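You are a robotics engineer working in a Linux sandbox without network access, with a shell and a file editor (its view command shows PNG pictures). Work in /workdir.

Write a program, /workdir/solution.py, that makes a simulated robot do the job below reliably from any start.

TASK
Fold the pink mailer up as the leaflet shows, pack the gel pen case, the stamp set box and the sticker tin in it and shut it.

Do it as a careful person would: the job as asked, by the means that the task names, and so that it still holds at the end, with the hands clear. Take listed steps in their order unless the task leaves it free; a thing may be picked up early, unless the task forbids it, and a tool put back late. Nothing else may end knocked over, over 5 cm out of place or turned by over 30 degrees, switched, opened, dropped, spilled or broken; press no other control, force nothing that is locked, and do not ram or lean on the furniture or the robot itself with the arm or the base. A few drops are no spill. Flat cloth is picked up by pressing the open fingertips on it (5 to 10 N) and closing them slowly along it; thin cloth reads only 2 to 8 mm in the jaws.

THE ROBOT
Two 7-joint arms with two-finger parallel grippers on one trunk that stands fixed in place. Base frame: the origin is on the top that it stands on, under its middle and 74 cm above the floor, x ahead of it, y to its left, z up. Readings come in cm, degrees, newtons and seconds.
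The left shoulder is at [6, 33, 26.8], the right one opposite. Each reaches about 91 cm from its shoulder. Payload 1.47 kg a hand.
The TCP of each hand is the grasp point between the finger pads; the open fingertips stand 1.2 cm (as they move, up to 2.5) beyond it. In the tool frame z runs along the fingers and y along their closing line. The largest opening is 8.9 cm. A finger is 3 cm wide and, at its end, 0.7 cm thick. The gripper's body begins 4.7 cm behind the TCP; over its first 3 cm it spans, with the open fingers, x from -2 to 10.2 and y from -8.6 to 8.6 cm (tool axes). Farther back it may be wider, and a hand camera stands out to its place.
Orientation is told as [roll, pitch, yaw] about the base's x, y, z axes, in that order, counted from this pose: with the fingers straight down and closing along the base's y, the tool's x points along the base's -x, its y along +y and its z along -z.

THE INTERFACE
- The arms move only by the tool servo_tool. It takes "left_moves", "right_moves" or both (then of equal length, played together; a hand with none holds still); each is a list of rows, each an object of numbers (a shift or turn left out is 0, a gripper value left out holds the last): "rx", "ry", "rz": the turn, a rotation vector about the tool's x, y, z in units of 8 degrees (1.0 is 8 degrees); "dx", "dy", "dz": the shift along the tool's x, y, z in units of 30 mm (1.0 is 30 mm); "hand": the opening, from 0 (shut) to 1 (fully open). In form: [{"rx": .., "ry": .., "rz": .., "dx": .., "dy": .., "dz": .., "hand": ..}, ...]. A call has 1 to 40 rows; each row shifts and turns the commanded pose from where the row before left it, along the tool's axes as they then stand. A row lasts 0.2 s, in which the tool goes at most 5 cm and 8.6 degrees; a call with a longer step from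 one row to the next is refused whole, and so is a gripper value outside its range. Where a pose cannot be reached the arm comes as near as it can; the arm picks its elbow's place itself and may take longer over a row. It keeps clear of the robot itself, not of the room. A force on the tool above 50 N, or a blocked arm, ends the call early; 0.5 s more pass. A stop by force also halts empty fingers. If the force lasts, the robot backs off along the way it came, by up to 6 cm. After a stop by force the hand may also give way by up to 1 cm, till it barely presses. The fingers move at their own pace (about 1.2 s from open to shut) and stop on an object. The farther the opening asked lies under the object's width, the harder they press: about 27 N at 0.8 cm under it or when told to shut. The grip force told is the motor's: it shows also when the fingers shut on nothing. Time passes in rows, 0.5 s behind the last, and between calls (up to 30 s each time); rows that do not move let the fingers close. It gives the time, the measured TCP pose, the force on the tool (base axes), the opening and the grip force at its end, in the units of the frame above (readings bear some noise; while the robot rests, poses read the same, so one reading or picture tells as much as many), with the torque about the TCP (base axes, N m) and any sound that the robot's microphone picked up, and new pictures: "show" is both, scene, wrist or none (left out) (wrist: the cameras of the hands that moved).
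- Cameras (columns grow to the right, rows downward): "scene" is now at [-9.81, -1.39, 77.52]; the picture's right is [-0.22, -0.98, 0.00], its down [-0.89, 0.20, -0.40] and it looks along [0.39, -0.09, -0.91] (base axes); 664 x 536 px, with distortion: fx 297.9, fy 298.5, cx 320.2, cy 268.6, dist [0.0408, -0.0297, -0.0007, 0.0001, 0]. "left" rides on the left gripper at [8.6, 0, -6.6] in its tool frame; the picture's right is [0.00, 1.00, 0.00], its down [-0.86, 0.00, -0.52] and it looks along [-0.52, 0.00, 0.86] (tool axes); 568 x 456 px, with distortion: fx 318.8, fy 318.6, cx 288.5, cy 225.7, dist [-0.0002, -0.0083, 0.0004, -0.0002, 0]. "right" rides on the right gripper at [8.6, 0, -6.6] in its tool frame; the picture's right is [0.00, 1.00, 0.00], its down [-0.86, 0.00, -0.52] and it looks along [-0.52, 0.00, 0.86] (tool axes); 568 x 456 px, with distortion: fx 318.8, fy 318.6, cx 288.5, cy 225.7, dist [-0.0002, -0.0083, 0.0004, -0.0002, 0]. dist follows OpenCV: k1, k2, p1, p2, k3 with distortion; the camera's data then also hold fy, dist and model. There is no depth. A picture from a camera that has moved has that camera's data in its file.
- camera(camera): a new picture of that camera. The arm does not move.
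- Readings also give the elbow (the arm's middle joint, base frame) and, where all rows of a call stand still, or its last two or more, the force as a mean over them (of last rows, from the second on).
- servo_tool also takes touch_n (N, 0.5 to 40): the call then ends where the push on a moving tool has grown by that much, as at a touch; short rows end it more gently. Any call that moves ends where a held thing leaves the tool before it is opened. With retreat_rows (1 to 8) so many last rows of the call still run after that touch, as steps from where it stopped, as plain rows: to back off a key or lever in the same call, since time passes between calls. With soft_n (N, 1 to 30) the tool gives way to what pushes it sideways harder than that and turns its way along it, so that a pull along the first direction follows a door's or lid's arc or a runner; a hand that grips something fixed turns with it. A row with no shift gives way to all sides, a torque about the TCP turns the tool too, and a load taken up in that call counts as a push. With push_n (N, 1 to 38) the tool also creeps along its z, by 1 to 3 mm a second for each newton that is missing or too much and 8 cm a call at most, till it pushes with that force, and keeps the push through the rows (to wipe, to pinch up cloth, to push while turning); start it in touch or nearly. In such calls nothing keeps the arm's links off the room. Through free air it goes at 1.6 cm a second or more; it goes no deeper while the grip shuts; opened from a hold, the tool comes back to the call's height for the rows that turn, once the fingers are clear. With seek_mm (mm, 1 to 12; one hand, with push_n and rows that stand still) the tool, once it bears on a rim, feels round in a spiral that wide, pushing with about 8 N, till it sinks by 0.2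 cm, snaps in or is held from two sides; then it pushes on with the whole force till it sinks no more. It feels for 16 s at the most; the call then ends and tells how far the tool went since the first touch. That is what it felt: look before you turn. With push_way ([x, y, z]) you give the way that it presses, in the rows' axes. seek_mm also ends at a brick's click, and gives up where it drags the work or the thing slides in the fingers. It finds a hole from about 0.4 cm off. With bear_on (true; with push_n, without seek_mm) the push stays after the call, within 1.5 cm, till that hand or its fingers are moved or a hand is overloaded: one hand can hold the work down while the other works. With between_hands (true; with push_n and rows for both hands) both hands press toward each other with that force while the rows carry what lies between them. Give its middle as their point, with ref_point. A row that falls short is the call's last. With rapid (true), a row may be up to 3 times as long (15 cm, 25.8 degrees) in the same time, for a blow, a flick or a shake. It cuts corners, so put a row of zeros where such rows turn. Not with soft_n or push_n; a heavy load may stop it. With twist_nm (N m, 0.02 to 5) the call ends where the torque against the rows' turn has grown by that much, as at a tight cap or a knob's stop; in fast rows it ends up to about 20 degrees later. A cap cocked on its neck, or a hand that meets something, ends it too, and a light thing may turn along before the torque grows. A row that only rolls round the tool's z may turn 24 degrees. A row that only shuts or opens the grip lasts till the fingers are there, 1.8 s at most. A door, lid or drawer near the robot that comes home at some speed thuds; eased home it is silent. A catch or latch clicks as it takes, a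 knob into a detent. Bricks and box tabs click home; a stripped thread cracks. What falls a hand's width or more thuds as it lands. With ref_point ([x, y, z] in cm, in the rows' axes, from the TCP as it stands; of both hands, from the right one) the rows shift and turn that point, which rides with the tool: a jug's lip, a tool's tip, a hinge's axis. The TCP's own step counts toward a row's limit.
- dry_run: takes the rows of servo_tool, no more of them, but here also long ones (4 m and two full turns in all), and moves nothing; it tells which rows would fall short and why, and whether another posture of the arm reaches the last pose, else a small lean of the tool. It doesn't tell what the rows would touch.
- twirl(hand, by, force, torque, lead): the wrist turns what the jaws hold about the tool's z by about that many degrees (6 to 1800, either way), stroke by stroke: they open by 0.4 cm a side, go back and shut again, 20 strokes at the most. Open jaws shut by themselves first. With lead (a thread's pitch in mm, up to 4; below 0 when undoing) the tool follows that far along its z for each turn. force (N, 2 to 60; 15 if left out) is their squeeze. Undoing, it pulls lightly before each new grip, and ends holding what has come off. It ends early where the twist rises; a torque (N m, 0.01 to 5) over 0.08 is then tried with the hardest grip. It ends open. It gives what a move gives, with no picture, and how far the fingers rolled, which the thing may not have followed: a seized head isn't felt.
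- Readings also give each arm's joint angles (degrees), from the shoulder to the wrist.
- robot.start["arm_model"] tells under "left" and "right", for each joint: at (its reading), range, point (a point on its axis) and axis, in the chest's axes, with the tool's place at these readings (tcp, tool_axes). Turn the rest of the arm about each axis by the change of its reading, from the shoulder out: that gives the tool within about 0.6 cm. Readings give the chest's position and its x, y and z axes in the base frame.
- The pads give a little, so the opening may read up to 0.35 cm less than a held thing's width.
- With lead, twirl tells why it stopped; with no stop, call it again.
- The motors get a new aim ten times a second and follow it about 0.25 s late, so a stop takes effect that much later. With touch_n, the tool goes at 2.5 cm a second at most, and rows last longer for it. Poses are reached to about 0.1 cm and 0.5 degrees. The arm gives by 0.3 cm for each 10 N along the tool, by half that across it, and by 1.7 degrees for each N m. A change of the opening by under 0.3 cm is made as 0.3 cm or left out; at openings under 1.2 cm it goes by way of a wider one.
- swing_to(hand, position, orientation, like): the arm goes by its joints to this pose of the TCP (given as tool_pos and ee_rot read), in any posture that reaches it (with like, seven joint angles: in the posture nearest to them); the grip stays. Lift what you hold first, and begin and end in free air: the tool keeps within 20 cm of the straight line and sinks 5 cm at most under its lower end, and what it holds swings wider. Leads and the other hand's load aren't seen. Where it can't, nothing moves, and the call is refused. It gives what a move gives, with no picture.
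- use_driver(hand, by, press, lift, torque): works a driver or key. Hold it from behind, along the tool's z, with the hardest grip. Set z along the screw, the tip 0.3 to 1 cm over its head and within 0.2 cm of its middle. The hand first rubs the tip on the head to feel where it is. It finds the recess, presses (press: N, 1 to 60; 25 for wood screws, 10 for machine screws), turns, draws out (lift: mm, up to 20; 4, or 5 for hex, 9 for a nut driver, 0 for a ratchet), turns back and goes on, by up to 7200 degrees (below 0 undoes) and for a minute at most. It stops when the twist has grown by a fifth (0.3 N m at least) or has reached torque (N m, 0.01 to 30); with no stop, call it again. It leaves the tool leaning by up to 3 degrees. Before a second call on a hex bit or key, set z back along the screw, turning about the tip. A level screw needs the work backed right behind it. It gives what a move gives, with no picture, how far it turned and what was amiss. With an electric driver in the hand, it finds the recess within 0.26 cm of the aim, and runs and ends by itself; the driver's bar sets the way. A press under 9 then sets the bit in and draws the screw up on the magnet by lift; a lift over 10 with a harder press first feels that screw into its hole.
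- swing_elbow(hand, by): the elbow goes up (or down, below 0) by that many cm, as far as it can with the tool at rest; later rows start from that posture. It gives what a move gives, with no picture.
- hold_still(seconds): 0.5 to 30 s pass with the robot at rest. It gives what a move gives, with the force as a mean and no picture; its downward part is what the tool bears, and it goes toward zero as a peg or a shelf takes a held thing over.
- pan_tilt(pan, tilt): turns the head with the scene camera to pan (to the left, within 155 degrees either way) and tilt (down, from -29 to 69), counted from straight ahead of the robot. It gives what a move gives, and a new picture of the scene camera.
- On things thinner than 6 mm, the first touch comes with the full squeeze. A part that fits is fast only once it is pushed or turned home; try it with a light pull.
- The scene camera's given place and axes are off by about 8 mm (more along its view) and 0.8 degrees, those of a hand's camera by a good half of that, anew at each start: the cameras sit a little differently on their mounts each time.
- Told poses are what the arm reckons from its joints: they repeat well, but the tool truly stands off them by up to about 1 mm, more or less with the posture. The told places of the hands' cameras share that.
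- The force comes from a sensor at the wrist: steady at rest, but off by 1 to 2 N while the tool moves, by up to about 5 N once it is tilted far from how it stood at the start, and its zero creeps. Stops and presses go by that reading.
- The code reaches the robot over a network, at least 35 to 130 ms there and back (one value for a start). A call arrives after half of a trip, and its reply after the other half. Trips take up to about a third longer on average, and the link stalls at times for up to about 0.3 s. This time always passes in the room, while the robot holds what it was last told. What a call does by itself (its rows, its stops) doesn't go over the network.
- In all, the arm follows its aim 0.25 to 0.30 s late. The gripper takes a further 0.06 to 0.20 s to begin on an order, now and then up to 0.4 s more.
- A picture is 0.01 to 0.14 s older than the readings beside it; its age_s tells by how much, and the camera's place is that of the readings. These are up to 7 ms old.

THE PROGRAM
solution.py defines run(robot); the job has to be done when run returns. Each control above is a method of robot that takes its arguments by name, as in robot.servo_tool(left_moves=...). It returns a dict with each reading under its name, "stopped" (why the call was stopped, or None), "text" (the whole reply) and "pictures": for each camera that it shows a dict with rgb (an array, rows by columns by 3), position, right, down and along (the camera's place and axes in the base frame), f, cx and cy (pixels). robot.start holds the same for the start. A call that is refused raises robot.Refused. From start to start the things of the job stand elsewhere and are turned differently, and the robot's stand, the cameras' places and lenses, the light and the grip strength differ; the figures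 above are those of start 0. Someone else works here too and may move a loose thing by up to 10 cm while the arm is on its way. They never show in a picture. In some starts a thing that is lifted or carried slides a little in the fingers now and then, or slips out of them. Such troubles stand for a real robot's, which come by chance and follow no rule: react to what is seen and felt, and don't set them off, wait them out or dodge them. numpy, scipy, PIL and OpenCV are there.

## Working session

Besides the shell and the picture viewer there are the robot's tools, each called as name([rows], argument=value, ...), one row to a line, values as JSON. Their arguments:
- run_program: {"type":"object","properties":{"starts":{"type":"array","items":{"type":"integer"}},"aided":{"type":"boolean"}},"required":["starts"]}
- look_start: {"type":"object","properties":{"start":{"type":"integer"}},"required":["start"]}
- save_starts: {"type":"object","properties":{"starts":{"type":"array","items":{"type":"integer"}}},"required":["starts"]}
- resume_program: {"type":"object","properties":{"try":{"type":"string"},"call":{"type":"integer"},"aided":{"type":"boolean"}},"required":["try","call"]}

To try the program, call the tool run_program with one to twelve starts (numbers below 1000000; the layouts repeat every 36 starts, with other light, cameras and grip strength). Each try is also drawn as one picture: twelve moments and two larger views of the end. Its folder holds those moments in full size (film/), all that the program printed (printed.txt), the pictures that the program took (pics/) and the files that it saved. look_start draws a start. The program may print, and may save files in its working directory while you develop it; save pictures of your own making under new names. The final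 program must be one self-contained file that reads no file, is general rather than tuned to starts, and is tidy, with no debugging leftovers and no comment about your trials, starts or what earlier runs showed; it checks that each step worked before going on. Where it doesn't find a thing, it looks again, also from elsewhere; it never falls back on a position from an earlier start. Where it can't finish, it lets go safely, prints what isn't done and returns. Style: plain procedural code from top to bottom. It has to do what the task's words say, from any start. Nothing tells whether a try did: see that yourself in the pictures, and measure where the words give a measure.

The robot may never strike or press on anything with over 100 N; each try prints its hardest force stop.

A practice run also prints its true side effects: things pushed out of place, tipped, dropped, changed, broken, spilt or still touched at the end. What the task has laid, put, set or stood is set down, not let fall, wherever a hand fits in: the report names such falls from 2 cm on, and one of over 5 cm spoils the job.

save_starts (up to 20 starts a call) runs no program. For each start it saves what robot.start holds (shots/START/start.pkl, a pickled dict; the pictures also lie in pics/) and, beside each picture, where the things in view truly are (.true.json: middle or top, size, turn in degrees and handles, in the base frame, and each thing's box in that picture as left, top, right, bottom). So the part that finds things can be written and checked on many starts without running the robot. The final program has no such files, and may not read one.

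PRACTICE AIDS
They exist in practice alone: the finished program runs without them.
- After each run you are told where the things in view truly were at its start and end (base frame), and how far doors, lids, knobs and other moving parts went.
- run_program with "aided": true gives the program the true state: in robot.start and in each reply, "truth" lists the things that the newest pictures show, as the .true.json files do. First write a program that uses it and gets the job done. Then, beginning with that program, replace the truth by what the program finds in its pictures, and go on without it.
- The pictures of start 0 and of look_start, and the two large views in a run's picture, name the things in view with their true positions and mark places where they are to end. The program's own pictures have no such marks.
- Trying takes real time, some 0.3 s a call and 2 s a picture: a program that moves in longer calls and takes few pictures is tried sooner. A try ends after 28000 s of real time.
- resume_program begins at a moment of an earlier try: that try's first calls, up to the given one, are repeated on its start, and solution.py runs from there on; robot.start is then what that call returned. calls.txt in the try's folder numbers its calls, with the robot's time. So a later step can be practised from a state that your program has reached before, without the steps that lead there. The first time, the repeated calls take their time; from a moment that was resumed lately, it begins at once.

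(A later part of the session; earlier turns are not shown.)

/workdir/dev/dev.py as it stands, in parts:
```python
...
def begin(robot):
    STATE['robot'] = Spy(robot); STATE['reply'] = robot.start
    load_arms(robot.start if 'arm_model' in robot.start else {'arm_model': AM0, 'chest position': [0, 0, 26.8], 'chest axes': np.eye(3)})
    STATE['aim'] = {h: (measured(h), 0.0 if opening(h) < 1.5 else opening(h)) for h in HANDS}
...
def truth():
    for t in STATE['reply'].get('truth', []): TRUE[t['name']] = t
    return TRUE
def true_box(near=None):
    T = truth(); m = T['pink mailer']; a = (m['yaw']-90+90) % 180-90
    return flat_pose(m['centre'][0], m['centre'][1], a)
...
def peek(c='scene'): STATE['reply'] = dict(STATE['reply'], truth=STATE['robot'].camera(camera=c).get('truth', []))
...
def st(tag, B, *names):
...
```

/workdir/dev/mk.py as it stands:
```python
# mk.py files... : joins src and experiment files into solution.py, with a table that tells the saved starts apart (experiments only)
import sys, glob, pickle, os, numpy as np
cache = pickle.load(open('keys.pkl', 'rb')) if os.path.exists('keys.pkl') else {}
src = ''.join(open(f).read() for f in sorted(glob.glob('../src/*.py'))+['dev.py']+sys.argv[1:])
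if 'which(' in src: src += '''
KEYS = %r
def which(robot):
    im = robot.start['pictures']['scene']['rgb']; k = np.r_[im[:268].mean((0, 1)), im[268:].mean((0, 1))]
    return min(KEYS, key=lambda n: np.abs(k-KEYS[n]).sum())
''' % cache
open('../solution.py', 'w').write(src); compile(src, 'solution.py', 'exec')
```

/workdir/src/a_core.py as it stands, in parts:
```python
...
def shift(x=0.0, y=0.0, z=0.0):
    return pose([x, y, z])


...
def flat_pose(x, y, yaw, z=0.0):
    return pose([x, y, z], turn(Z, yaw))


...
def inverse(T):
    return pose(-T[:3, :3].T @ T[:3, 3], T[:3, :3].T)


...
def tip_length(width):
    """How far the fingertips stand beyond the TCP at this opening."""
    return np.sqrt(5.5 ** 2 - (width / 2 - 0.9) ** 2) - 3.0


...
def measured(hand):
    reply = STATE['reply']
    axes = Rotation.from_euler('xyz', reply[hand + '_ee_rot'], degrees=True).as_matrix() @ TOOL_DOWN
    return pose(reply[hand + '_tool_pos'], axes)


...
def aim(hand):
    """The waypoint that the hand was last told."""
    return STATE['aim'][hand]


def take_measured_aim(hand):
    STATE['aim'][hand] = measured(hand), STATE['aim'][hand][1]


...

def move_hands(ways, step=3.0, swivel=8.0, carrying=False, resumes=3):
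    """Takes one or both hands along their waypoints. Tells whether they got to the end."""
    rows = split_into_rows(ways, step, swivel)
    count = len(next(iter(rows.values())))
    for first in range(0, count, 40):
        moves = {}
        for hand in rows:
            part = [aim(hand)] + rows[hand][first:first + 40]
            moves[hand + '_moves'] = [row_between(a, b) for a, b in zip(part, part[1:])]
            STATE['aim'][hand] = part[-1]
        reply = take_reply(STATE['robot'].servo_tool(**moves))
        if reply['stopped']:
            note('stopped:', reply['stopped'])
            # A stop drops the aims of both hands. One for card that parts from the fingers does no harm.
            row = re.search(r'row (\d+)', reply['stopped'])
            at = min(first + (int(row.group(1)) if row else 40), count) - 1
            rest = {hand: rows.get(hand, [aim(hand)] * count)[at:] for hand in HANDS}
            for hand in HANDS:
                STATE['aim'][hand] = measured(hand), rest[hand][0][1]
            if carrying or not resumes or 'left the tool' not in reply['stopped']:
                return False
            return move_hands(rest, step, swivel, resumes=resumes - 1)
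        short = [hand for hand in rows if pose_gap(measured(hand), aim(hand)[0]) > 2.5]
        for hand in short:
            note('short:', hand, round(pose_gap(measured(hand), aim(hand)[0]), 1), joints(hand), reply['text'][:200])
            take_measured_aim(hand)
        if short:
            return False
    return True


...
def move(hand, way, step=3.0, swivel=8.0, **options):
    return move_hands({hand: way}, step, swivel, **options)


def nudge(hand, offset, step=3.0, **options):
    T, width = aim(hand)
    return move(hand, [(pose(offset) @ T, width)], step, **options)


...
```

View /workdir/v/a.png

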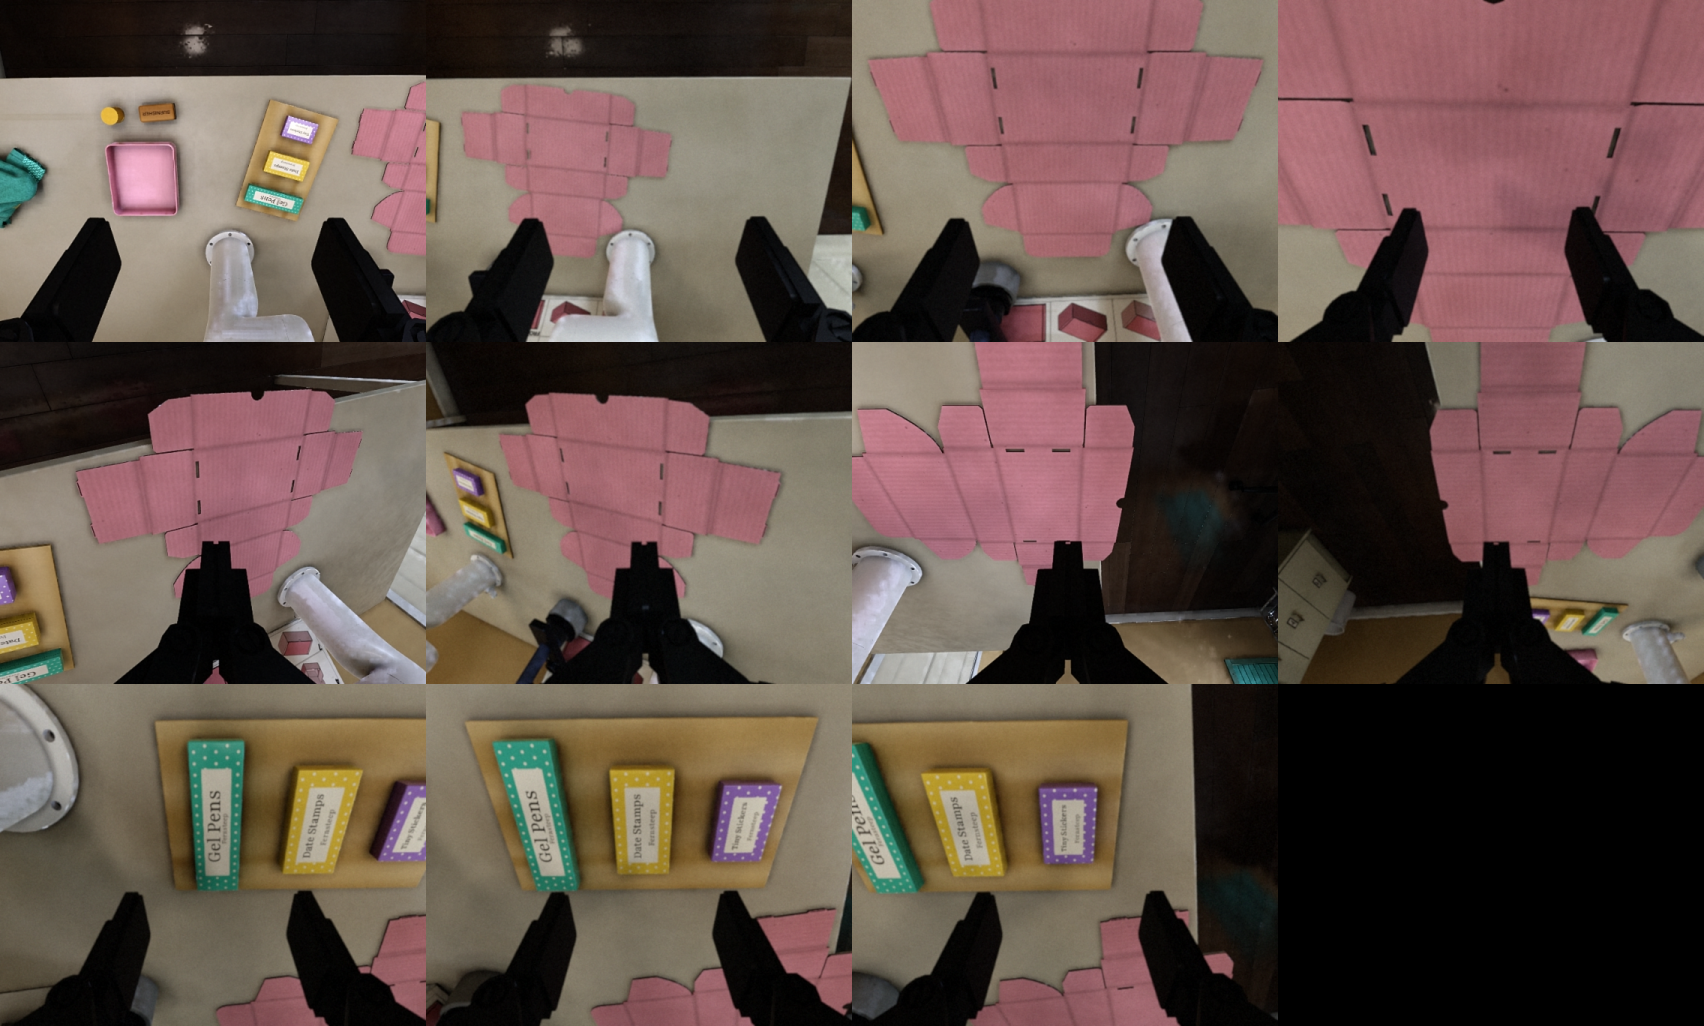

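```bash
cd /workdir; python3 - <<'E'
s=open('src/a_core.py').read()
s=s.replace("carrying=False, resumes=3):","carrying=False, resumes=3, **options):").replace("servo_tool(**moves))","servo_tool(**moves, **options))").replace("resumes=resumes - 1)","resumes=resumes - 1, **options)")
s=s.replace("reply['text'][:200])","[l for l in reply['text'].splitlines() if not l.startswith(('left_', 'right_', 'chest', 'head', 'time', 'truth'))])")
open('src/a_core.py','w').write(s)
E
cat runs/046_start14/calls.txt | head -9; cat > dev/t.py <<'E'
def run(robot):
    begin(robot); h = 'right'; peek(); truth()
    A = flat_pose(38, 19, 20); S = flat_pose(42, -3, -10); B = true_box()
    G = inverse(B) @ measured(h); G[:3, 3] = [0, 0, tip_length(7.0)]
    for push, step, sw in ((3, 1.0, 2), (6, 1.0, 2), (3, 2.0, 4), (6, 2.0, 4), (10, 3, 6), (2, 0.6, 2)):
        move(h, [(B @ shift(z=2) @ G, 7.0), (B @ shift(z=0.5) @ G, 7.0)])
        move(h, [aim(h)] * 6, push_n=push); take_measured_aim(h); peek(); st(f'pressed {push} {step}', B)
        P = inverse(B) @ aim(h)[0]
        move(h, [(S @ P, 7.0)], step, sw, push_n=push); take_measured_aim(h); peek(); st('dragged', S)
        nudge(h, 3 * Z); peek(); truth(); B = true_box(); A, S = S, A
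E
cd dev; python3 mk.py t.py
```

```text
1 2.8 s swing_to
2 6.1 s swing_to
3 6.2 s camera
4 6.4 s camera
5 9.3 s swing_to
6 9.4 s camera
7 12.5 s servo_tool
8 13.6 s servo_tool
9 15.0 s servo_tool
```

resume_program(try="046_start14", call=6, aided=true)

```text
start 14: the program ran to its end; ended at 61 s after 45 calls; force stops 0; side effects: none; picture: runs/047_start14/film.png
truly, at the start (base frame, cm): pink mailer middle [37.6, 19.6, 0.2], turned 111.0 degrees; gel pen case middle [15.6, 68.0, 1.4], turned 9.0 degrees; pink mailer inside top [37.2, 19.4, 0.3], turned 111.0 degrees; stamp set box middle [16.9, 59.6, 1.5], turned 9.0 degrees; sticker tin middle [18.1, 51.2, 1.4], turned 9.0 degrees; pink mailer left outer wall middle [42.3, 7.5, 0.2], turned to 0.0 degrees (shut 90.0, open 0.0); pink mailer left wall top middle [43.7, 4.1, 0.2], turned to 0.0 degrees (shut 90.0, open 0.0); pink mailer left back ear middle [33.6, 5.3, 0.2], turned to 0.0 degrees (shut 90.0, open 0.0); pink mailer left inner wall middle [45.0, 0.7, 0.2], turned to 0.0 degrees (shut 90.0, open 0.0); pink mailer left front ear middle [50.2, 11.9, 0.2], turned to -0.0 degrees (shut 90.0, open 0.0); pink mailer left lid wing middle [24.8, 2.8, 0.2], turned to 0.0 degrees (shut 90.0, open 0.0); pink mailer back wall middle [29.1, 16.2, 0.2], turned to 0.0 degrees (shut 90.0, open 0.0); pink mailer front wall middle [46.0, 22.9, 0.2], turned to -0.0 degrees (shut 90.0, open 0.0); pink mailer lid middle [20.8, 13.0, 0.2], turned to 0.0 degrees (shut 90.0, open 0.0); order board middle [16.9, 59.6, 0.3], turned 9.0 degrees; pink mailer tuck flap middle [12.8, 9.8, 0.2], turned to -0.0 degrees (shut 90.0, open 0.0)
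truly, at the end (base frame, cm): pink mailer middle [42.0, 9.1, 0.2], turned 99.0 degrees; gel pen case middle [15.6, 68.0, 1.4], turned 9.0 degrees; pink mailer inside top [41.6, 9.0, 0.3], turned 99.0 degrees; stamp set box middle [16.9, 59.6, 1.5], turned 9.0 degrees; sticker tin middle [18.1, 51.2, 1.4], turned 9.0 degrees; pink mailer right outer wall middle [40.0, 21.9, 0.2], turned to -0.0 degrees (shut 90.0, open 0.0); pink mailer right back ear middle [31.3, 19.4, 0.2], turned to 0.0 degrees (shut 90.0, open 0.0); pink mailer right wall top middle [39.5, 25.5, 0.2], turned to 0.1 degrees (shut 90.0, open 0.0); pink mailer right inner wall middle [38.9, 29.1, 0.2], turned to -0.0 degrees (shut 90.0, open 0.0); pink mailer right front ear middle [49.1, 22.1, 0.2], turned to 0.0 degrees (shut 90.0, open 0.0); pink mailer back wall middle [32.9, 7.7, 0.2], turned to -0.0 degrees (shut 90.0, open 0.0); pink mailer front wall middle [50.9, 10.4, 0.2], turned to 0.1 degrees (shut 90.0, open 0.0); pink mailer right lid wing middle [22.5, 17.2, 0.2], turned to 0.3 degrees (shut 90.0, open 0.0); pink mailer lid middle [24.1, 6.4, 0.2], turned to 0.0 degrees (shut 90.0, open 0.0); pink mailer left back ear middle [34.9, -4.0, 0.2], turned to 0.3 degrees (shut 90.0, open 0.0); pink mailer left outer wall middle [43.9, -3.7, 0.2], turned to -0.0 degrees (shut 90.0, open 0.0)
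truly, parts that move: pink mailer left outer wall turns from 90 (shut) to 0 (open) degrees: 0 at the start, 0 to 0 on the way, -0 at the end; pink mailer left wall top turns from 90 (shut) to 0 (open) degrees: 0 at the start, -0.1 to 0.2 on the way, 0.2 at the end; pink mailer left back ear turns from 90 (shut) to 0 (open) degrees: 0 at the start, 0 to 0.3 on the way, 0.3 at the end; pink mailer left inner wall turns from 90 (shut) to 0 (open) degrees: 0 at the start, 0 to 0.1 on the way, 0.1 at the end; pink mailer left front ear turns from 90 (shut) to 0 (open) degrees: -0 at the start, -0 to 0.2 on the way, 0.2 at the end; pink mailer left lid wing turns from 90 (shut) to 0 (open) degrees: 0 at the start, 0 to 0.1 on the way, 0.1 at the end; pink mailer back wall turns from 90 (shut) to 0 (open) degrees: 0 at the start, 0 to 0 on the way, -0 at the end; pink mailer front wall turns from 90 (shut) to 0 (open) degrees: -0 at the start, -0 to 0.1 on the way, 0.1 at the end
```

```bash
cd /workdir; d=$(ls -d runs/* | tail -1); echo $d; cat $d/log.txt | sed 's/ L([^)]*)//' | cut -c1-220
```

```text
runs/047_start14
pressed 3 1.0 t14 R(0.1 0.2 0.33 w7.1 F 0 1 3)  box(0.0 -0.0 0.2 y0 t0)
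dragged t20 R(-0.0 0.0 0.34 w7.0 F -1 2 3)  box(-4.6 15.9 0.2 y23 t0)
pressed 6 1.0 t25 R(-0.0 0.1 0.35 w7.1 F -2 -1 6)  box(0.0 -0.0 0.2 y0 t0)
dragged t27 R(0.1 0.0 0.30 w7.1 F 1 -2 6)  box(0.3 -3.6 0.2 y-4 t0)
pressed 3 2.0 t32 R(-0.1 -0.0 0.34 w7.0 F -1 -0 3)  box(-0.0 0.0 0.2 y0 t0)
dragged t34 R(-0.2 -0.1 0.33 w7.0 F -0 2 2)  box(-3.0 13.6 0.2 y19 t0)
pressed 6 2.0 t39 R(0.0 0.3 0.31 w7.1 F -2 -0 6)  box(0.1 -0.0 0.2 y0 t0)
dragged t41 R(0.1 0.1 0.30 w7.2 F -0 -2 6)  box(0.4 -5.3 0.2 y-7 t0)
pressed 10 3 t46 R(-0.0 0.0 0.30 w7.2 F -2 -1 10)  box(0.0 0.0 0.2 y0 t0)
stopped: stopped in row 4 (right hand): the held thing left the tool; the commanded pose is now the measured one
dragged t49 R(0.1 0.5 0.28 w7.2 F -2 2 11)  box(-1.0 9.4 0.2 y15 t0)
stopped: stopped in row 1 (right hand): the held thing left the tool; the commanded pose is now the measured one
pressed 2 0.6 t55 R(0.0 -0.0 0.33 w7.0 F -0 0 3)  box(-0.0 -0.0 0.2 y0 t0)
dragged t60 R(-0.0 -0.0 0.35 w7.0 F 0 -0 1)  box(0.4 -10.7 0.2 y-11 t0)
```

```bash
cd /workdir; ls; ls dev src; wc -l src/* dev/f1.py dev/f5.py dev/f10.py dev/f11.py dev/dev.py; cat src/a_core.py
```

```text
dev
old
pics
runs
shots
solution.py
src
start0
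v
dev:
dev.py
e1.py
e10.py
e11.py
e12.py
e13.py
e2.py
e3.py
e4.py
e5.py
e6.py
e7.py
e8.py
e9.py
f1.py
f10.py
f11.py
f2.py
f3.py
f4.py
f5.py
f6.py
f7.py
f8.py
f9.py
g1.py
geo.py
ik1.py
keys.pkl
lay.py
lib0.py
log.txt
maps.py
mk.py
mont.py
ortho.py
sh.py
t.py
t2.py

src:
a_core.py
b_arm.py
c_blank.py
  230 src/a_core.py
  115 src/b_arm.py
   49 src/c_blank.py
   50 dev/f1.py
   37 dev/f5.py
  101 dev/f10.py
  118 dev/f11.py
   55 dev/dev.py
  755 total
import re

import numpy as np
import cv2
from scipy.spatial.transform import Rotation

# Lengths are in cm, angles in degrees, forces in newtons. A pose is a 4 x 4 matrix.
HANDS = ('left', 'right')
SIDE = {'left': 1, 'right': -1}
OTHER = {'left': 'right', 'right': 'left'}
X, Y, Z = np.eye(3)
FULL = 8.88
TOOL_DOWN = np.diag([-1.0, 1.0, -1.0])
STATE = {'clicks': 0}


class Trouble(Exception):
    """A step has failed and cannot be made good."""


# ---------------------------------------------------------------- geometry

def sin(a):
    return np.sin(np.radians(a))


def cos(a):
    return np.cos(np.radians(a))


def unit(v):
    return np.asarray(v, float) / np.linalg.norm(v)


def turn(axis, angle):
    return Rotation.from_rotvec(np.radians(angle) * np.asarray(axis, float)).as_matrix()


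def pose(position, axes=np.eye(3)):
    T = np.eye(4)
    T[:3, :3] = axes
    T[:3, 3] = position
    return T


def shift(x=0.0, y=0.0, z=0.0):
    return pose([x, y, z])


def about(point, axis, angle):
    """The turn about an axis through a point."""
    R = turn(axis, angle)
    return pose(np.asarray(point, float) - R @ point, R)


def flat_pose(x, y, yaw, z=0.0):
    return pose([x, y, z], turn(Z, yaw))


def yaw_of(T):
    return np.degrees(np.arctan2(T[1, 0], T[0, 0]))


def apply(T, points):
    return np.asarray(points, float) @ T[:3, :3].T + T[:3, 3]


def inverse(T):
    return pose(-T[:3, :3].T @ T[:3, 3], T[:3, :3].T)


def tool_axes(wrist_side, camera_side):
    """Tool axes with the wrist and the camera towards the given sides of the fingertips."""
    z = -unit(wrist_side)
    x = unit(camera_side - z * np.dot(camera_side, z))
    return np.column_stack([x, np.cross(z, x), z])


def tip_length(width):
    """How far the fingertips stand beyond the TCP at this opening."""
    return np.sqrt(5.5 ** 2 - (width / 2 - 0.9) ** 2) - 3.0


def fingers_at(point, axes, width=0.0, spot=(0.0, 0.0)):
    """The waypoint (pose, opening) that puts a spot (tool x, y) of the fingertips' plane on a point."""
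    return pose(np.asarray(point, float) - axes @ [spot[0], spot[1], tip_length(width)], axes), width


def placed(T, waypoints):
    return [(T @ P, width) for P, width in waypoints]


# ---------------------------------------------------------------- moving

def measured(hand):
    reply = STATE['reply']
    axes = Rotation.from_euler('xyz', reply[hand + '_ee_rot'], degrees=True).as_matrix() @ TOOL_DOWN
    return pose(reply[hand + '_tool_pos'], axes)


def force(hand):
    return np.array(STATE['reply'][hand + '_wrist_force'], float)


def opening(hand):
    return STATE['reply'][hand + '_gripper_width']


def joints(hand):
    return np.array(STATE['reply'][hand + '_joint angles'], float)


def aim(hand):
    """The waypoint that the hand was last told."""
    return STATE['aim'][hand]


def take_measured_aim(hand):
    STATE['aim'][hand] = measured(hand), STATE['aim'][hand][1]


def split_into_rows(ways, step, swivel):
    """Waypoints for every row, per hand, from the hands' aims along their ways."""
    last = {hand: aim(hand) for hand in ways}
    rows = {hand: [] for hand in ways}
    for targets in zip(*ways.values()):
        legs = {}
        for hand, (T, width) in zip(ways, targets):
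            start = last[hand][0]
            legs[hand] = T[:3, 3] - start[:3, 3], Rotation.from_matrix(start[:3, :3].T @ T[:3, :3]).as_rotvec(), width
        count = int(max(max(1, np.ceil(np.linalg.norm(d) / step - 1e-6), np.ceil(np.degrees(np.linalg.norm(r)) / swivel - 1e-6))
                        for d, r, _ in legs.values()))
        for hand, (d, r, width) in legs.items():
            start, start_width = last[hand]
            for k in np.arange(1, count + 1) / count:
                axes = start[:3, :3] @ Rotation.from_rotvec(k * r).as_matrix()
                rows[hand].append((pose(start[:3, 3] + k * d, axes), start_width + k * (width - start_width)))
            last[hand] = rows[hand][-1]
    return rows


def row_between(a, b):
    step = inverse(a[0]) @ b[0]
    values = np.r_[step[:3, 3] / 3.0, Rotation.from_matrix(step[:3, :3]).as_rotvec(degrees=True) / 8.0]
    row = dict(zip(('dx', 'dy', 'dz', 'rx', 'ry', 'rz'), map(float, values)))
    if abs(a[1] - b[1]) > 1e-6:
        row['hand'] = float(np.clip(b[1] / FULL, 0, 1))
    return row


def take_reply(reply):
    STATE['reply'] = reply
    STATE['clicks'] += sum(line.count('click') for line in reply['text'].splitlines() if line.startswith('heard'))
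    return reply


def move_hands(ways, step=3.0, swivel=8.0, carrying=False, resumes=3, **options):
    """Takes one or both hands along their waypoints. Tells whether they got to the end."""
    rows = split_into_rows(ways, step, swivel)
    count = len(next(iter(rows.values())))
    for first in range(0, count, 40):
        moves = {}
        for hand in rows:
            part = [aim(hand)] + rows[hand][first:first + 40]
            moves[hand + '_moves'] = [row_between(a, b) for a, b in zip(part, part[1:])]
            STATE['aim'][hand] = part[-1]
        reply = take_reply(STATE['robot'].servo_tool(**moves, **options))
        if reply['stopped']:
            note('stopped:', reply['stopped'])
            # A stop drops the aims of both hands. One for card that parts from the fingers does no harm.
            row = re.search(r'row (\d+)', reply['stopped'])
            at = min(first + (int(row.group(1)) if row else 40), count) - 1
            rest = {hand: rows.get(hand, [aim(hand)] * count)[at:] for hand in HANDS}
            for hand in HANDS:
                STATE['aim'][hand] = measured(hand), rest[hand][0][1]
            if carrying or not resumes or 'left the tool' not in reply['stopped']:
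                return False
            return move_hands(rest, step, swivel, resumes=resumes - 1, **options)
        short = [hand for hand in rows if pose_gap(measured(hand), aim(hand)[0]) > 2.5]
        for hand in short:
            note('short:', hand, round(pose_gap(measured(hand), aim(hand)[0]), 1), joints(hand), [l for l in reply['text'].splitlines() if not l.startswith(('left_', 'right_', 'chest', 'head', 'time', 'truth'))])
            take_measured_aim(hand)
        if short:
            return False
    return True


def pose_gap(A, B):
    """The distance between two poses, a degree counting as 0.2 cm."""
    step = inverse(A) @ B
    return np.linalg.norm(step[:3, 3]) + 0.2 * np.degrees(Rotation.from_matrix(step[:3, :3]).magnitude())


def move(hand, way, step=3.0, swivel=8.0, **options):
    return move_hands({hand: way}, step, swivel, **options)


def nudge(hand, offset, step=3.0, **options):
    T, width = aim(hand)
    return move(hand, [(pose(offset) @ T, width)], step, **options)


def grip(hand, width):
    """Opens or shuts the fingers and gives the opening that they reach."""
    STATE['aim'][hand] = aim(hand)[0], width
    if take_reply(STATE['robot'].servo_tool(**{hand + '_moves': [{'hand': float(width / FULL)}, {'dx': 0.0}]}))['stopped']:
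        note('grip stopped', STATE['reply']['stopped'])
        aims = {h: [aim(h)] * 4 for h in HANDS}
        for h in HANDS:
            take_measured_aim(h)
        move_hands(aims)
    return opening(hand)


def wait(seconds):
    take_reply(STATE['robot'].hold_still(seconds=float(seconds)))


def press_down(hand, push):
    """Lowers a hand that hovers just over something until it bears on it with this force."""
    zero = force(hand)[2]
    nudge(hand, -0.7 * Z, 0.35)
    for _ in range(6):
        missing = push - (force(hand)[2] - zero)
        if missing < 0.15 * push:
            return True
        nudge(hand, -np.clip(missing / 30, 0.1, 0.6) * Z, 0.3)
    return False
```

```bash
cd /workdir; cat src/b_arm.py src/c_blank.py dev/dev.py dev/mk.py
```

```text
# ---------------------------------------------------------------- the arms' reach

SHORTEST, LONGEST = 17.0, 62.0


def load_arms(start):
    chest = pose(start['chest position'], np.array(start['chest axes']).T)
    STATE['arms'] = {}
    for hand in HANDS:
        model = start['arm_model'][hand]
        axes = np.array([unit(a) for a in model['axis']]) @ chest[:3, :3].T
        cross = np.array([np.cross(np.eye(3), a) for a in axes])
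        tool = chest @ pose(model['tcp'], Rotation.from_matrix(np.array(model['tool_axes']).T).as_matrix())
        STATE['arms'][hand] = dict(at=np.array(model['at']), range=np.array(model['range']), axes=axes, cross=cross,
                                   cross2=cross @ cross, points=apply(chest, model['point']), tool=tool)


def forward(hand, angles):
    """The tool's pose and the joints' points and axes at these joint angles."""
    arm = STATE['arms'][hand]
    change = np.radians(angles - arm['at'])[:, None, None]
    turns = np.eye(3) + np.sin(change) * arm['cross'] + (1 - np.cos(change)) * arm['cross2']
    R, p, points, axes = np.eye(3), np.zeros(3), np.empty((7, 3)), np.empty((7, 3))
    for i in range(7):
        points[i], axes[i] = R @ arm['points'][i] + p, R @ arm['axes'][i]
        R = R @ turns[i]
        p = points[i] - R @ arm['points'][i]
    return pose(p, R) @ arm['tool'], points, axes


def solve_joints(hand, T, angles, rounds=40, settle=0):
    """Joint angles near the given ones that reach a pose, or None. The first `settle` rounds also ease the posture."""
    low, high = (STATE['arms'][hand]['range'] + [4, -4]).T
    for k in range(rounds):
        now, points, axes = forward(hand, angles)
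        error = np.r_[T[:3, 3] - now[:3, 3], 25 * cv2.Rodrigues(T[:3, :3] @ now[:3, :3].T)[0].ravel()]
        size = np.linalg.norm(error)
        if size < 0.1 and k >= settle:
            return angles
        J = np.vstack([np.cross(axes, now[:3, 3] - points).T, 25 * axes.T])
        J_inv = J.T @ np.linalg.inv(J @ J.T + 2.0 * np.eye(6))
        change = J_inv @ error * min(1, 12 / (size + 1e-9))
        if k < settle:
            ease = -0.3 * ((2 * angles - low - high) / (high - low)) ** 5 - np.radians(angles) * [0, 0, 0.1, 0, 0.03, 0, 0]
            change += ease - J_inv @ (J @ ease)
        angles = np.clip(angles + np.degrees(change), low, high)
    return None


def posture_for(hand, T):
    """Easy joint angles for a pose, or None."""
    arm = STATE['arms'][hand]
    wrist = apply(T, [0, 0, -25]) - arm['points'][0]
    bearing = np.degrees(np.arctan2(wrist[1], wrist[0])) * np.sign(arm['axes'][0][2])
    found = []
    for twist, bend in ((0, 70), (70, 70), (-70, 70), (0, -20)):
        for roll in (-100, 100):
            angles = solve_joints(hand, T, np.array([bearing, 10, 0, 90, twist, bend, roll], float), 60, 35)
            if angles is not None:
                low, high = arm['range'].T
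                strain = np.sum(((2 * angles - low - high) / (high - low)) ** 6) + np.radians(angles) ** 2 @ [0, 0, 0.3, 0, 0.05, 0, 0]
                found.append((strain, tuple(angles)))
    return np.array(min(found)[1]) if found else None


def swing(hand, waypoint):
    """Goes by the joints to a waypoint in free air, in an easy posture."""
    T, width = waypoint
    angles = posture_for(hand, T)
    if angles is None:
        note('no posture', hand, T[:3, 3])
        return False
    orientation = Rotation.from_matrix(T[:3, :3] @ TOOL_DOWN).as_euler('xyz', degrees=True)
    try:
        take_reply(STATE['robot'].swing_to(hand=hand, position=T[:3, 3].tolist(), orientation=orientation.tolist(), like=angles.tolist()))
    except STATE['robot'].Refused as why:
        note('swing refused', hand, why)
        return False
    if STATE['reply']['stopped'] or pose_gap(measured(hand), T) > 1.0:
        note('swing stopped', STATE['reply']['stopped'])
        take_measured_aim(hand)
        return False
    STATE['aim'][hand] = T, aim(hand)[1]
    return True


def shoulder(hand):
    return STATE['arms'][hand]['points'][0]


def stretch(hand, T):
    """How far the middle of the wrist is from the shoulder, for one pose of the tool or for many."""
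    z = T[..., :3, 2]
    line = T[..., :3, 3] - 26.9 * z - shoulder(hand)
    along = np.sum(line * z, axis=-1)
    return np.hypot(along, np.linalg.norm(line - along[..., None] * z, axis=-1) - 7.6)


def wrist_roll(hand, T):
    """How far the camera's side is turned from the way that the arm points."""
    out = T[..., :2, 3] - 26.9 * T[..., :2, 2] - shoulder(hand)[:2]
    return (np.degrees(np.arctan2(T[..., 1, 0], T[..., 0, 0]) - np.arctan2(out[..., 1], out[..., 0])) + 180) % 360 - 180


def eased(hand, waypoint):
    """The waypoint, with the wrist leaning towards the shoulder as far as the arm's length asks."""
    T, width = waypoint
    tips = apply(T, [0, 0, tip_length(width)])
    for _ in range(90):
        if stretch(hand, T) <= LONGEST:
            break
        T = about(tips, unit(np.cross(shoulder(hand) - tips, T[:3, 2])), 0.5) @ T
    return T, width


# ---------------------------------------------------------------- the mailer
# Its frame lies on the table under the middle of its floor: x to the front wall, y to the left.

CARD = 0.3
HALF_DEPTH, HALF_WIDTH, WALL = 5.75, 9.58, 6.65
EAR_HINGE, WING_HINGE, LID_HINGE, TUCK_HINGE = 9.25, 8.42, -12.49, -23.65


def both_halves(half):
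    return half + [(x, -y) for x, y in half[::-1]]


def list_panels():
    """Per panel, as the blank lies flat: its parent, a point of its crease, the way it extends and its outline."""
    panels = {
        'floor': (None, None, None, both_halves([(5.75, 9.58), (-5.75, 9.58)])),
        'front': ('floor', (5.75, 0), (1, 0), both_halves([(12.4, 9.25), (5.75, 9.25)])),
        'back': ('floor', (-5.75, 0), (-1, 0), both_halves([(-5.75, 9.25), (LID_HINGE, 9.25)])),
        'lid': ('back', (LID_HINGE, 0), (-1, 0), both_halves([(LID_HINGE, 8.42), (TUCK_HINGE, 8.42)])),
        'tuck': ('lid', (TUCK_HINGE, 0), (-1, 0), both_halves([(TUCK_HINGE, 8.0), (-27.7, 8.0), (-29.1, 7.4), (-29.7, 6.0)]))}
    ear = [(6.0, 9.25), (12.1, 9.25), (12.1, 11.7), (10.7, 14.6), (6.0, 14.6)]
    for hand, s in SIDE.items():
        for name, parent, crease, outline in (
                ('front ear', 'front', EAR_HINGE, ear),
                ('back ear', 'back', EAR_HINGE, [(-x, y) for x, y in ear]),
                ('outer', 'floor', 9.58, [(5.9, 9.58), (5.9, 16.28), (-5.9, 16.28), (-5.9, 9.58)]),
                ('top', hand + ' outer', 16.28, [(5.9, 16.28), (5.9, 16.97), (-5.9, 16.97), (-5.9, 16.28)]),
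                ('inner', hand + ' top', 16.97, [(5.5, 16.97), (5.25, 23.5), (-5.25, 23.5), (-5.5, 16.97)]),
                ('wing', 'lid', WING_HINGE, [(-12.7, 8.42), (-13.3, 10.3), (-15.0, 12.5), (-17.6, 14.25), (-21.2, 14.25), (-23.0, 8.42)])):
            panels[hand + ' ' + name] = parent, (0, s * crease), (0, s), [(x, s * y) for x, y in outline]
    return panels


PANELS = list_panels()


def panel_poses(folds):
    """Where each panel has gone from the flat blank, given the creases' angles."""
    poses = {}
    for name, (parent, crease, way, _) in PANELS.items():
        if parent is None:
            poses[name] = np.eye(4)
        elif folds.get(name):
            poses[name] = poses[parent] @ about([*crease, CARD / 2], np.cross([*way, 0], Z), folds[name])
        else:
            poses[name] = poses[parent]
    return poses


import builtins
_log = open('log.txt', 'w')
def note(*a):
    builtins.print(*a, file=_log, flush=True)
class Spy:
    def __init__(s, r): s.r = r; s.Refused = r.Refused; s.start = r.start
    def __getattr__(s, n):
        f = getattr(s.r, n)
        def g(**k):
            out = f(**k)
            odd = [l for l in out['text'].split('\n') if not l.startswith(('left', 'right', 'time', 'chest', 'head', 'truth', 'stopped')) and l.strip()]
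            if odd and n != 'camera': note('   >', out.get('time'), odd[:3], {k: v for k, v in out.items() if 'sound' in k})
            return out
        return g
def begin(robot):
    STATE['robot'] = Spy(robot); STATE['reply'] = robot.start
    load_arms(robot.start if 'arm_model' in robot.start else {'arm_model': AM0, 'chest position': [0, 0, 26.8], 'chest axes': np.eye(3)})
    STATE['aim'] = {h: (measured(h), 0.0 if opening(h) < 1.5 else opening(h)) for h in HANDS}
TRUE = {}
def truth():
    for t in STATE['reply'].get('truth', []): TRUE[t['name']] = t
    return TRUE
def true_box(near=None):
    T = truth(); m = T['pink mailer']; a = (m['yaw']-90+90) % 180-90
    return flat_pose(m['centre'][0], m['centre'][1], a)
def true_folds():
    out = {}
    for t in STATE['reply'].get('truth', []):
        if 'now' in t:
            n = t['name'][12:].replace('left', '#').replace('right', 'left').replace('#', 'right')
            for a, b in (('front wall', 'front'), ('back wall', 'back'), ('tuck flap', 'tuck'), ('outer wall', 'outer'), ('inner wall', 'inner'), ('wall top', 'top'), ('lid wing', 'wing')): n = n.replace(a, b)
            out[n] = t['now']
    return out
def peek(c='scene'): STATE['reply'] = dict(STATE['reply'], truth=STATE['robot'].camera(camera=c).get('truth', []))
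CALLS = [0]
def st(tag, B, *names):
    r = STATE['reply']; s = f'{tag} t{r["time"]:.0f}'
    for h in HANDS:
        p = apply(inverse(B)@measured(h), [0, 0, tip_length(opening(h))]); f = B[:3, :3].T@force(h)
        s += f' {h[0].upper()}({p[0]:.1f} {p[1]:.1f} {p[2]:.2f} w{opening(h):.1f} F {f[0]:.0f} {f[1]:.0f} {f[2]:.0f})'
    f = true_folds(); s += ' '+' '.join(f'{"".join(w[0] for w in k.split()) if " " in k else k}={v:.0f}' for k, v in f.items() if (abs(v) > 1.5 and not names) or any(n in k for n in names))
    m = next((t for t in r.get('truth', []) if t['name'] == 'pink mailer'), None)
    if m: c = apply(inverse(B), m['centre']); s += f' box({c[0]:.1f} {c[1]:.1f} {c[2]:.1f} y{(m["yaw"]-90-yaw_of(B)+90)%180-90:.0f} t{m["tilt"]})'
    note(s)
AM0 = {'left': {'at': [28.54, -0.39, 4.26, 113.45, 0.03, 66.97, -147.25], 'range': [[-175.0, 175.0], [-116.0, 118.0], [-175.0, 175.0], [-3.0, 181.0], [-175.0, 175.0], [-95.0, 178.0], [-175.0, 175.0]], 'point': [[6.0, 33.0, 0.0], [6.0, 33.0, 0.0], [5.82, 33.1, 29.3], [10.24, 30.25, 29.34], [39.28, 11.54, 23.06], [39.28, 11.54, 23.06], [45.66, 7.42, 13.35]], 'axis': [[0.0, 0.0, -1.0], [0.4778, 0.8785, 0.0], [0.006, -0.0033, -1.0], [0.5418, 0.8405, 0.0005], [-0.7735, 0.4983, 0.3917], [0.5416, 0.8407, 0.0], [0.0005, -0.0003, 1.0]], 'slides': [False, False, False, False, False, False, False], 'tcp': [45.65, 7.43, -1.63], 'tool_axes': [[-1.0, 0.0008, 0.0005], [0.0008, 1.0, 0.0002], [-0.0005, 0.0003, -1.0]]}, 'right': {'at': [83.06, -34.81, -74.51, 118.07, -34.63, 75.37, -158.36], 'range': [[-175.0, 175.0], [-116.0, 118.0], [-175.0, 175.0], [-3.0, 181.0], [-175.0, 175.0], [-95.0, 178.0], [-175.0, 175.0]], 'point': [[6.0, -33.0, 0.0], [6.0, -33.0, 0.0], [3.98, -49.6, 24.06], [9.14, -49.07, 24.86], [43.08, -40.38, 22.41], [43.08, -40.38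, 22.41], [50.15, -37.58, 12.71]], 'axis': [[0.0, 0.0, 1.0], [-0.9927, 0.1208, 0.0], [-0.069, -0.5666, 0.8211], [-0.1696, 0.8177, 0.5501], [0.8999, 0.356, -0.2519], [-0.3679, 0.9299, 0.0], [0.0007, 0.0003, -1.0]], 'slides': [False, False, False, False, False, False, False], 'tcp': [50.16, -37.58, -2.27], 'tool_axes': [[-1.0, 0.0009, -0.0007], [0.0009, 1.0, 0.0003], [0.0007, 0.0003, -1.0]]}}

import pickle
SHOTS = []
def snap(hand, tag):
    r = STATE['robot'].camera(camera=hand); STATE['reply'] = dict(STATE['reply'], truth=r.get('truth', []))
    keep(r['pictures'][hand], hand, tag); return r['pictures'][hand]
def keep(p, hand, tag):
    p = dict(p); p['png'] = cv2.imencode('.png', p.pop('rgb'))[1].tobytes()
    SHOTS.append(dict(p, hand=hand, tag=tag, truth=STATE['reply'].get('truth', []), folds=true_folds(), aim=dict(STATE['aim']), box=STATE.get('box')))
    with open('shots.pkl', 'ab') as f: pickle.dump(SHOTS[-1], f)
# mk.py files... : joins src and experiment files into solution.py, with a table that tells the saved starts apart (experiments only)
import sys, glob, pickle, os, numpy as np
cache = pickle.load(open('keys.pkl', 'rb')) if os.path.exists('keys.pkl') else {}
src = ''.join(open(f).read() for f in sorted(glob.glob('../src/*.py'))+['dev.py']+sys.argv[1:])
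if 'which(' in src: src += '''
KEYS = %r
def which(robot):
    im = robot.start['pictures']['scene']['rgb']; k = np.r_[im[:268].mean((0, 1)), im[268:].mean((0, 1))]
    return min(KEYS, key=lambda n: np.abs(k-KEYS[n]).sum())
''' % cache
open('../solution.py', 'w').write(src); compile(src, 'solution.py', 'exec')
```

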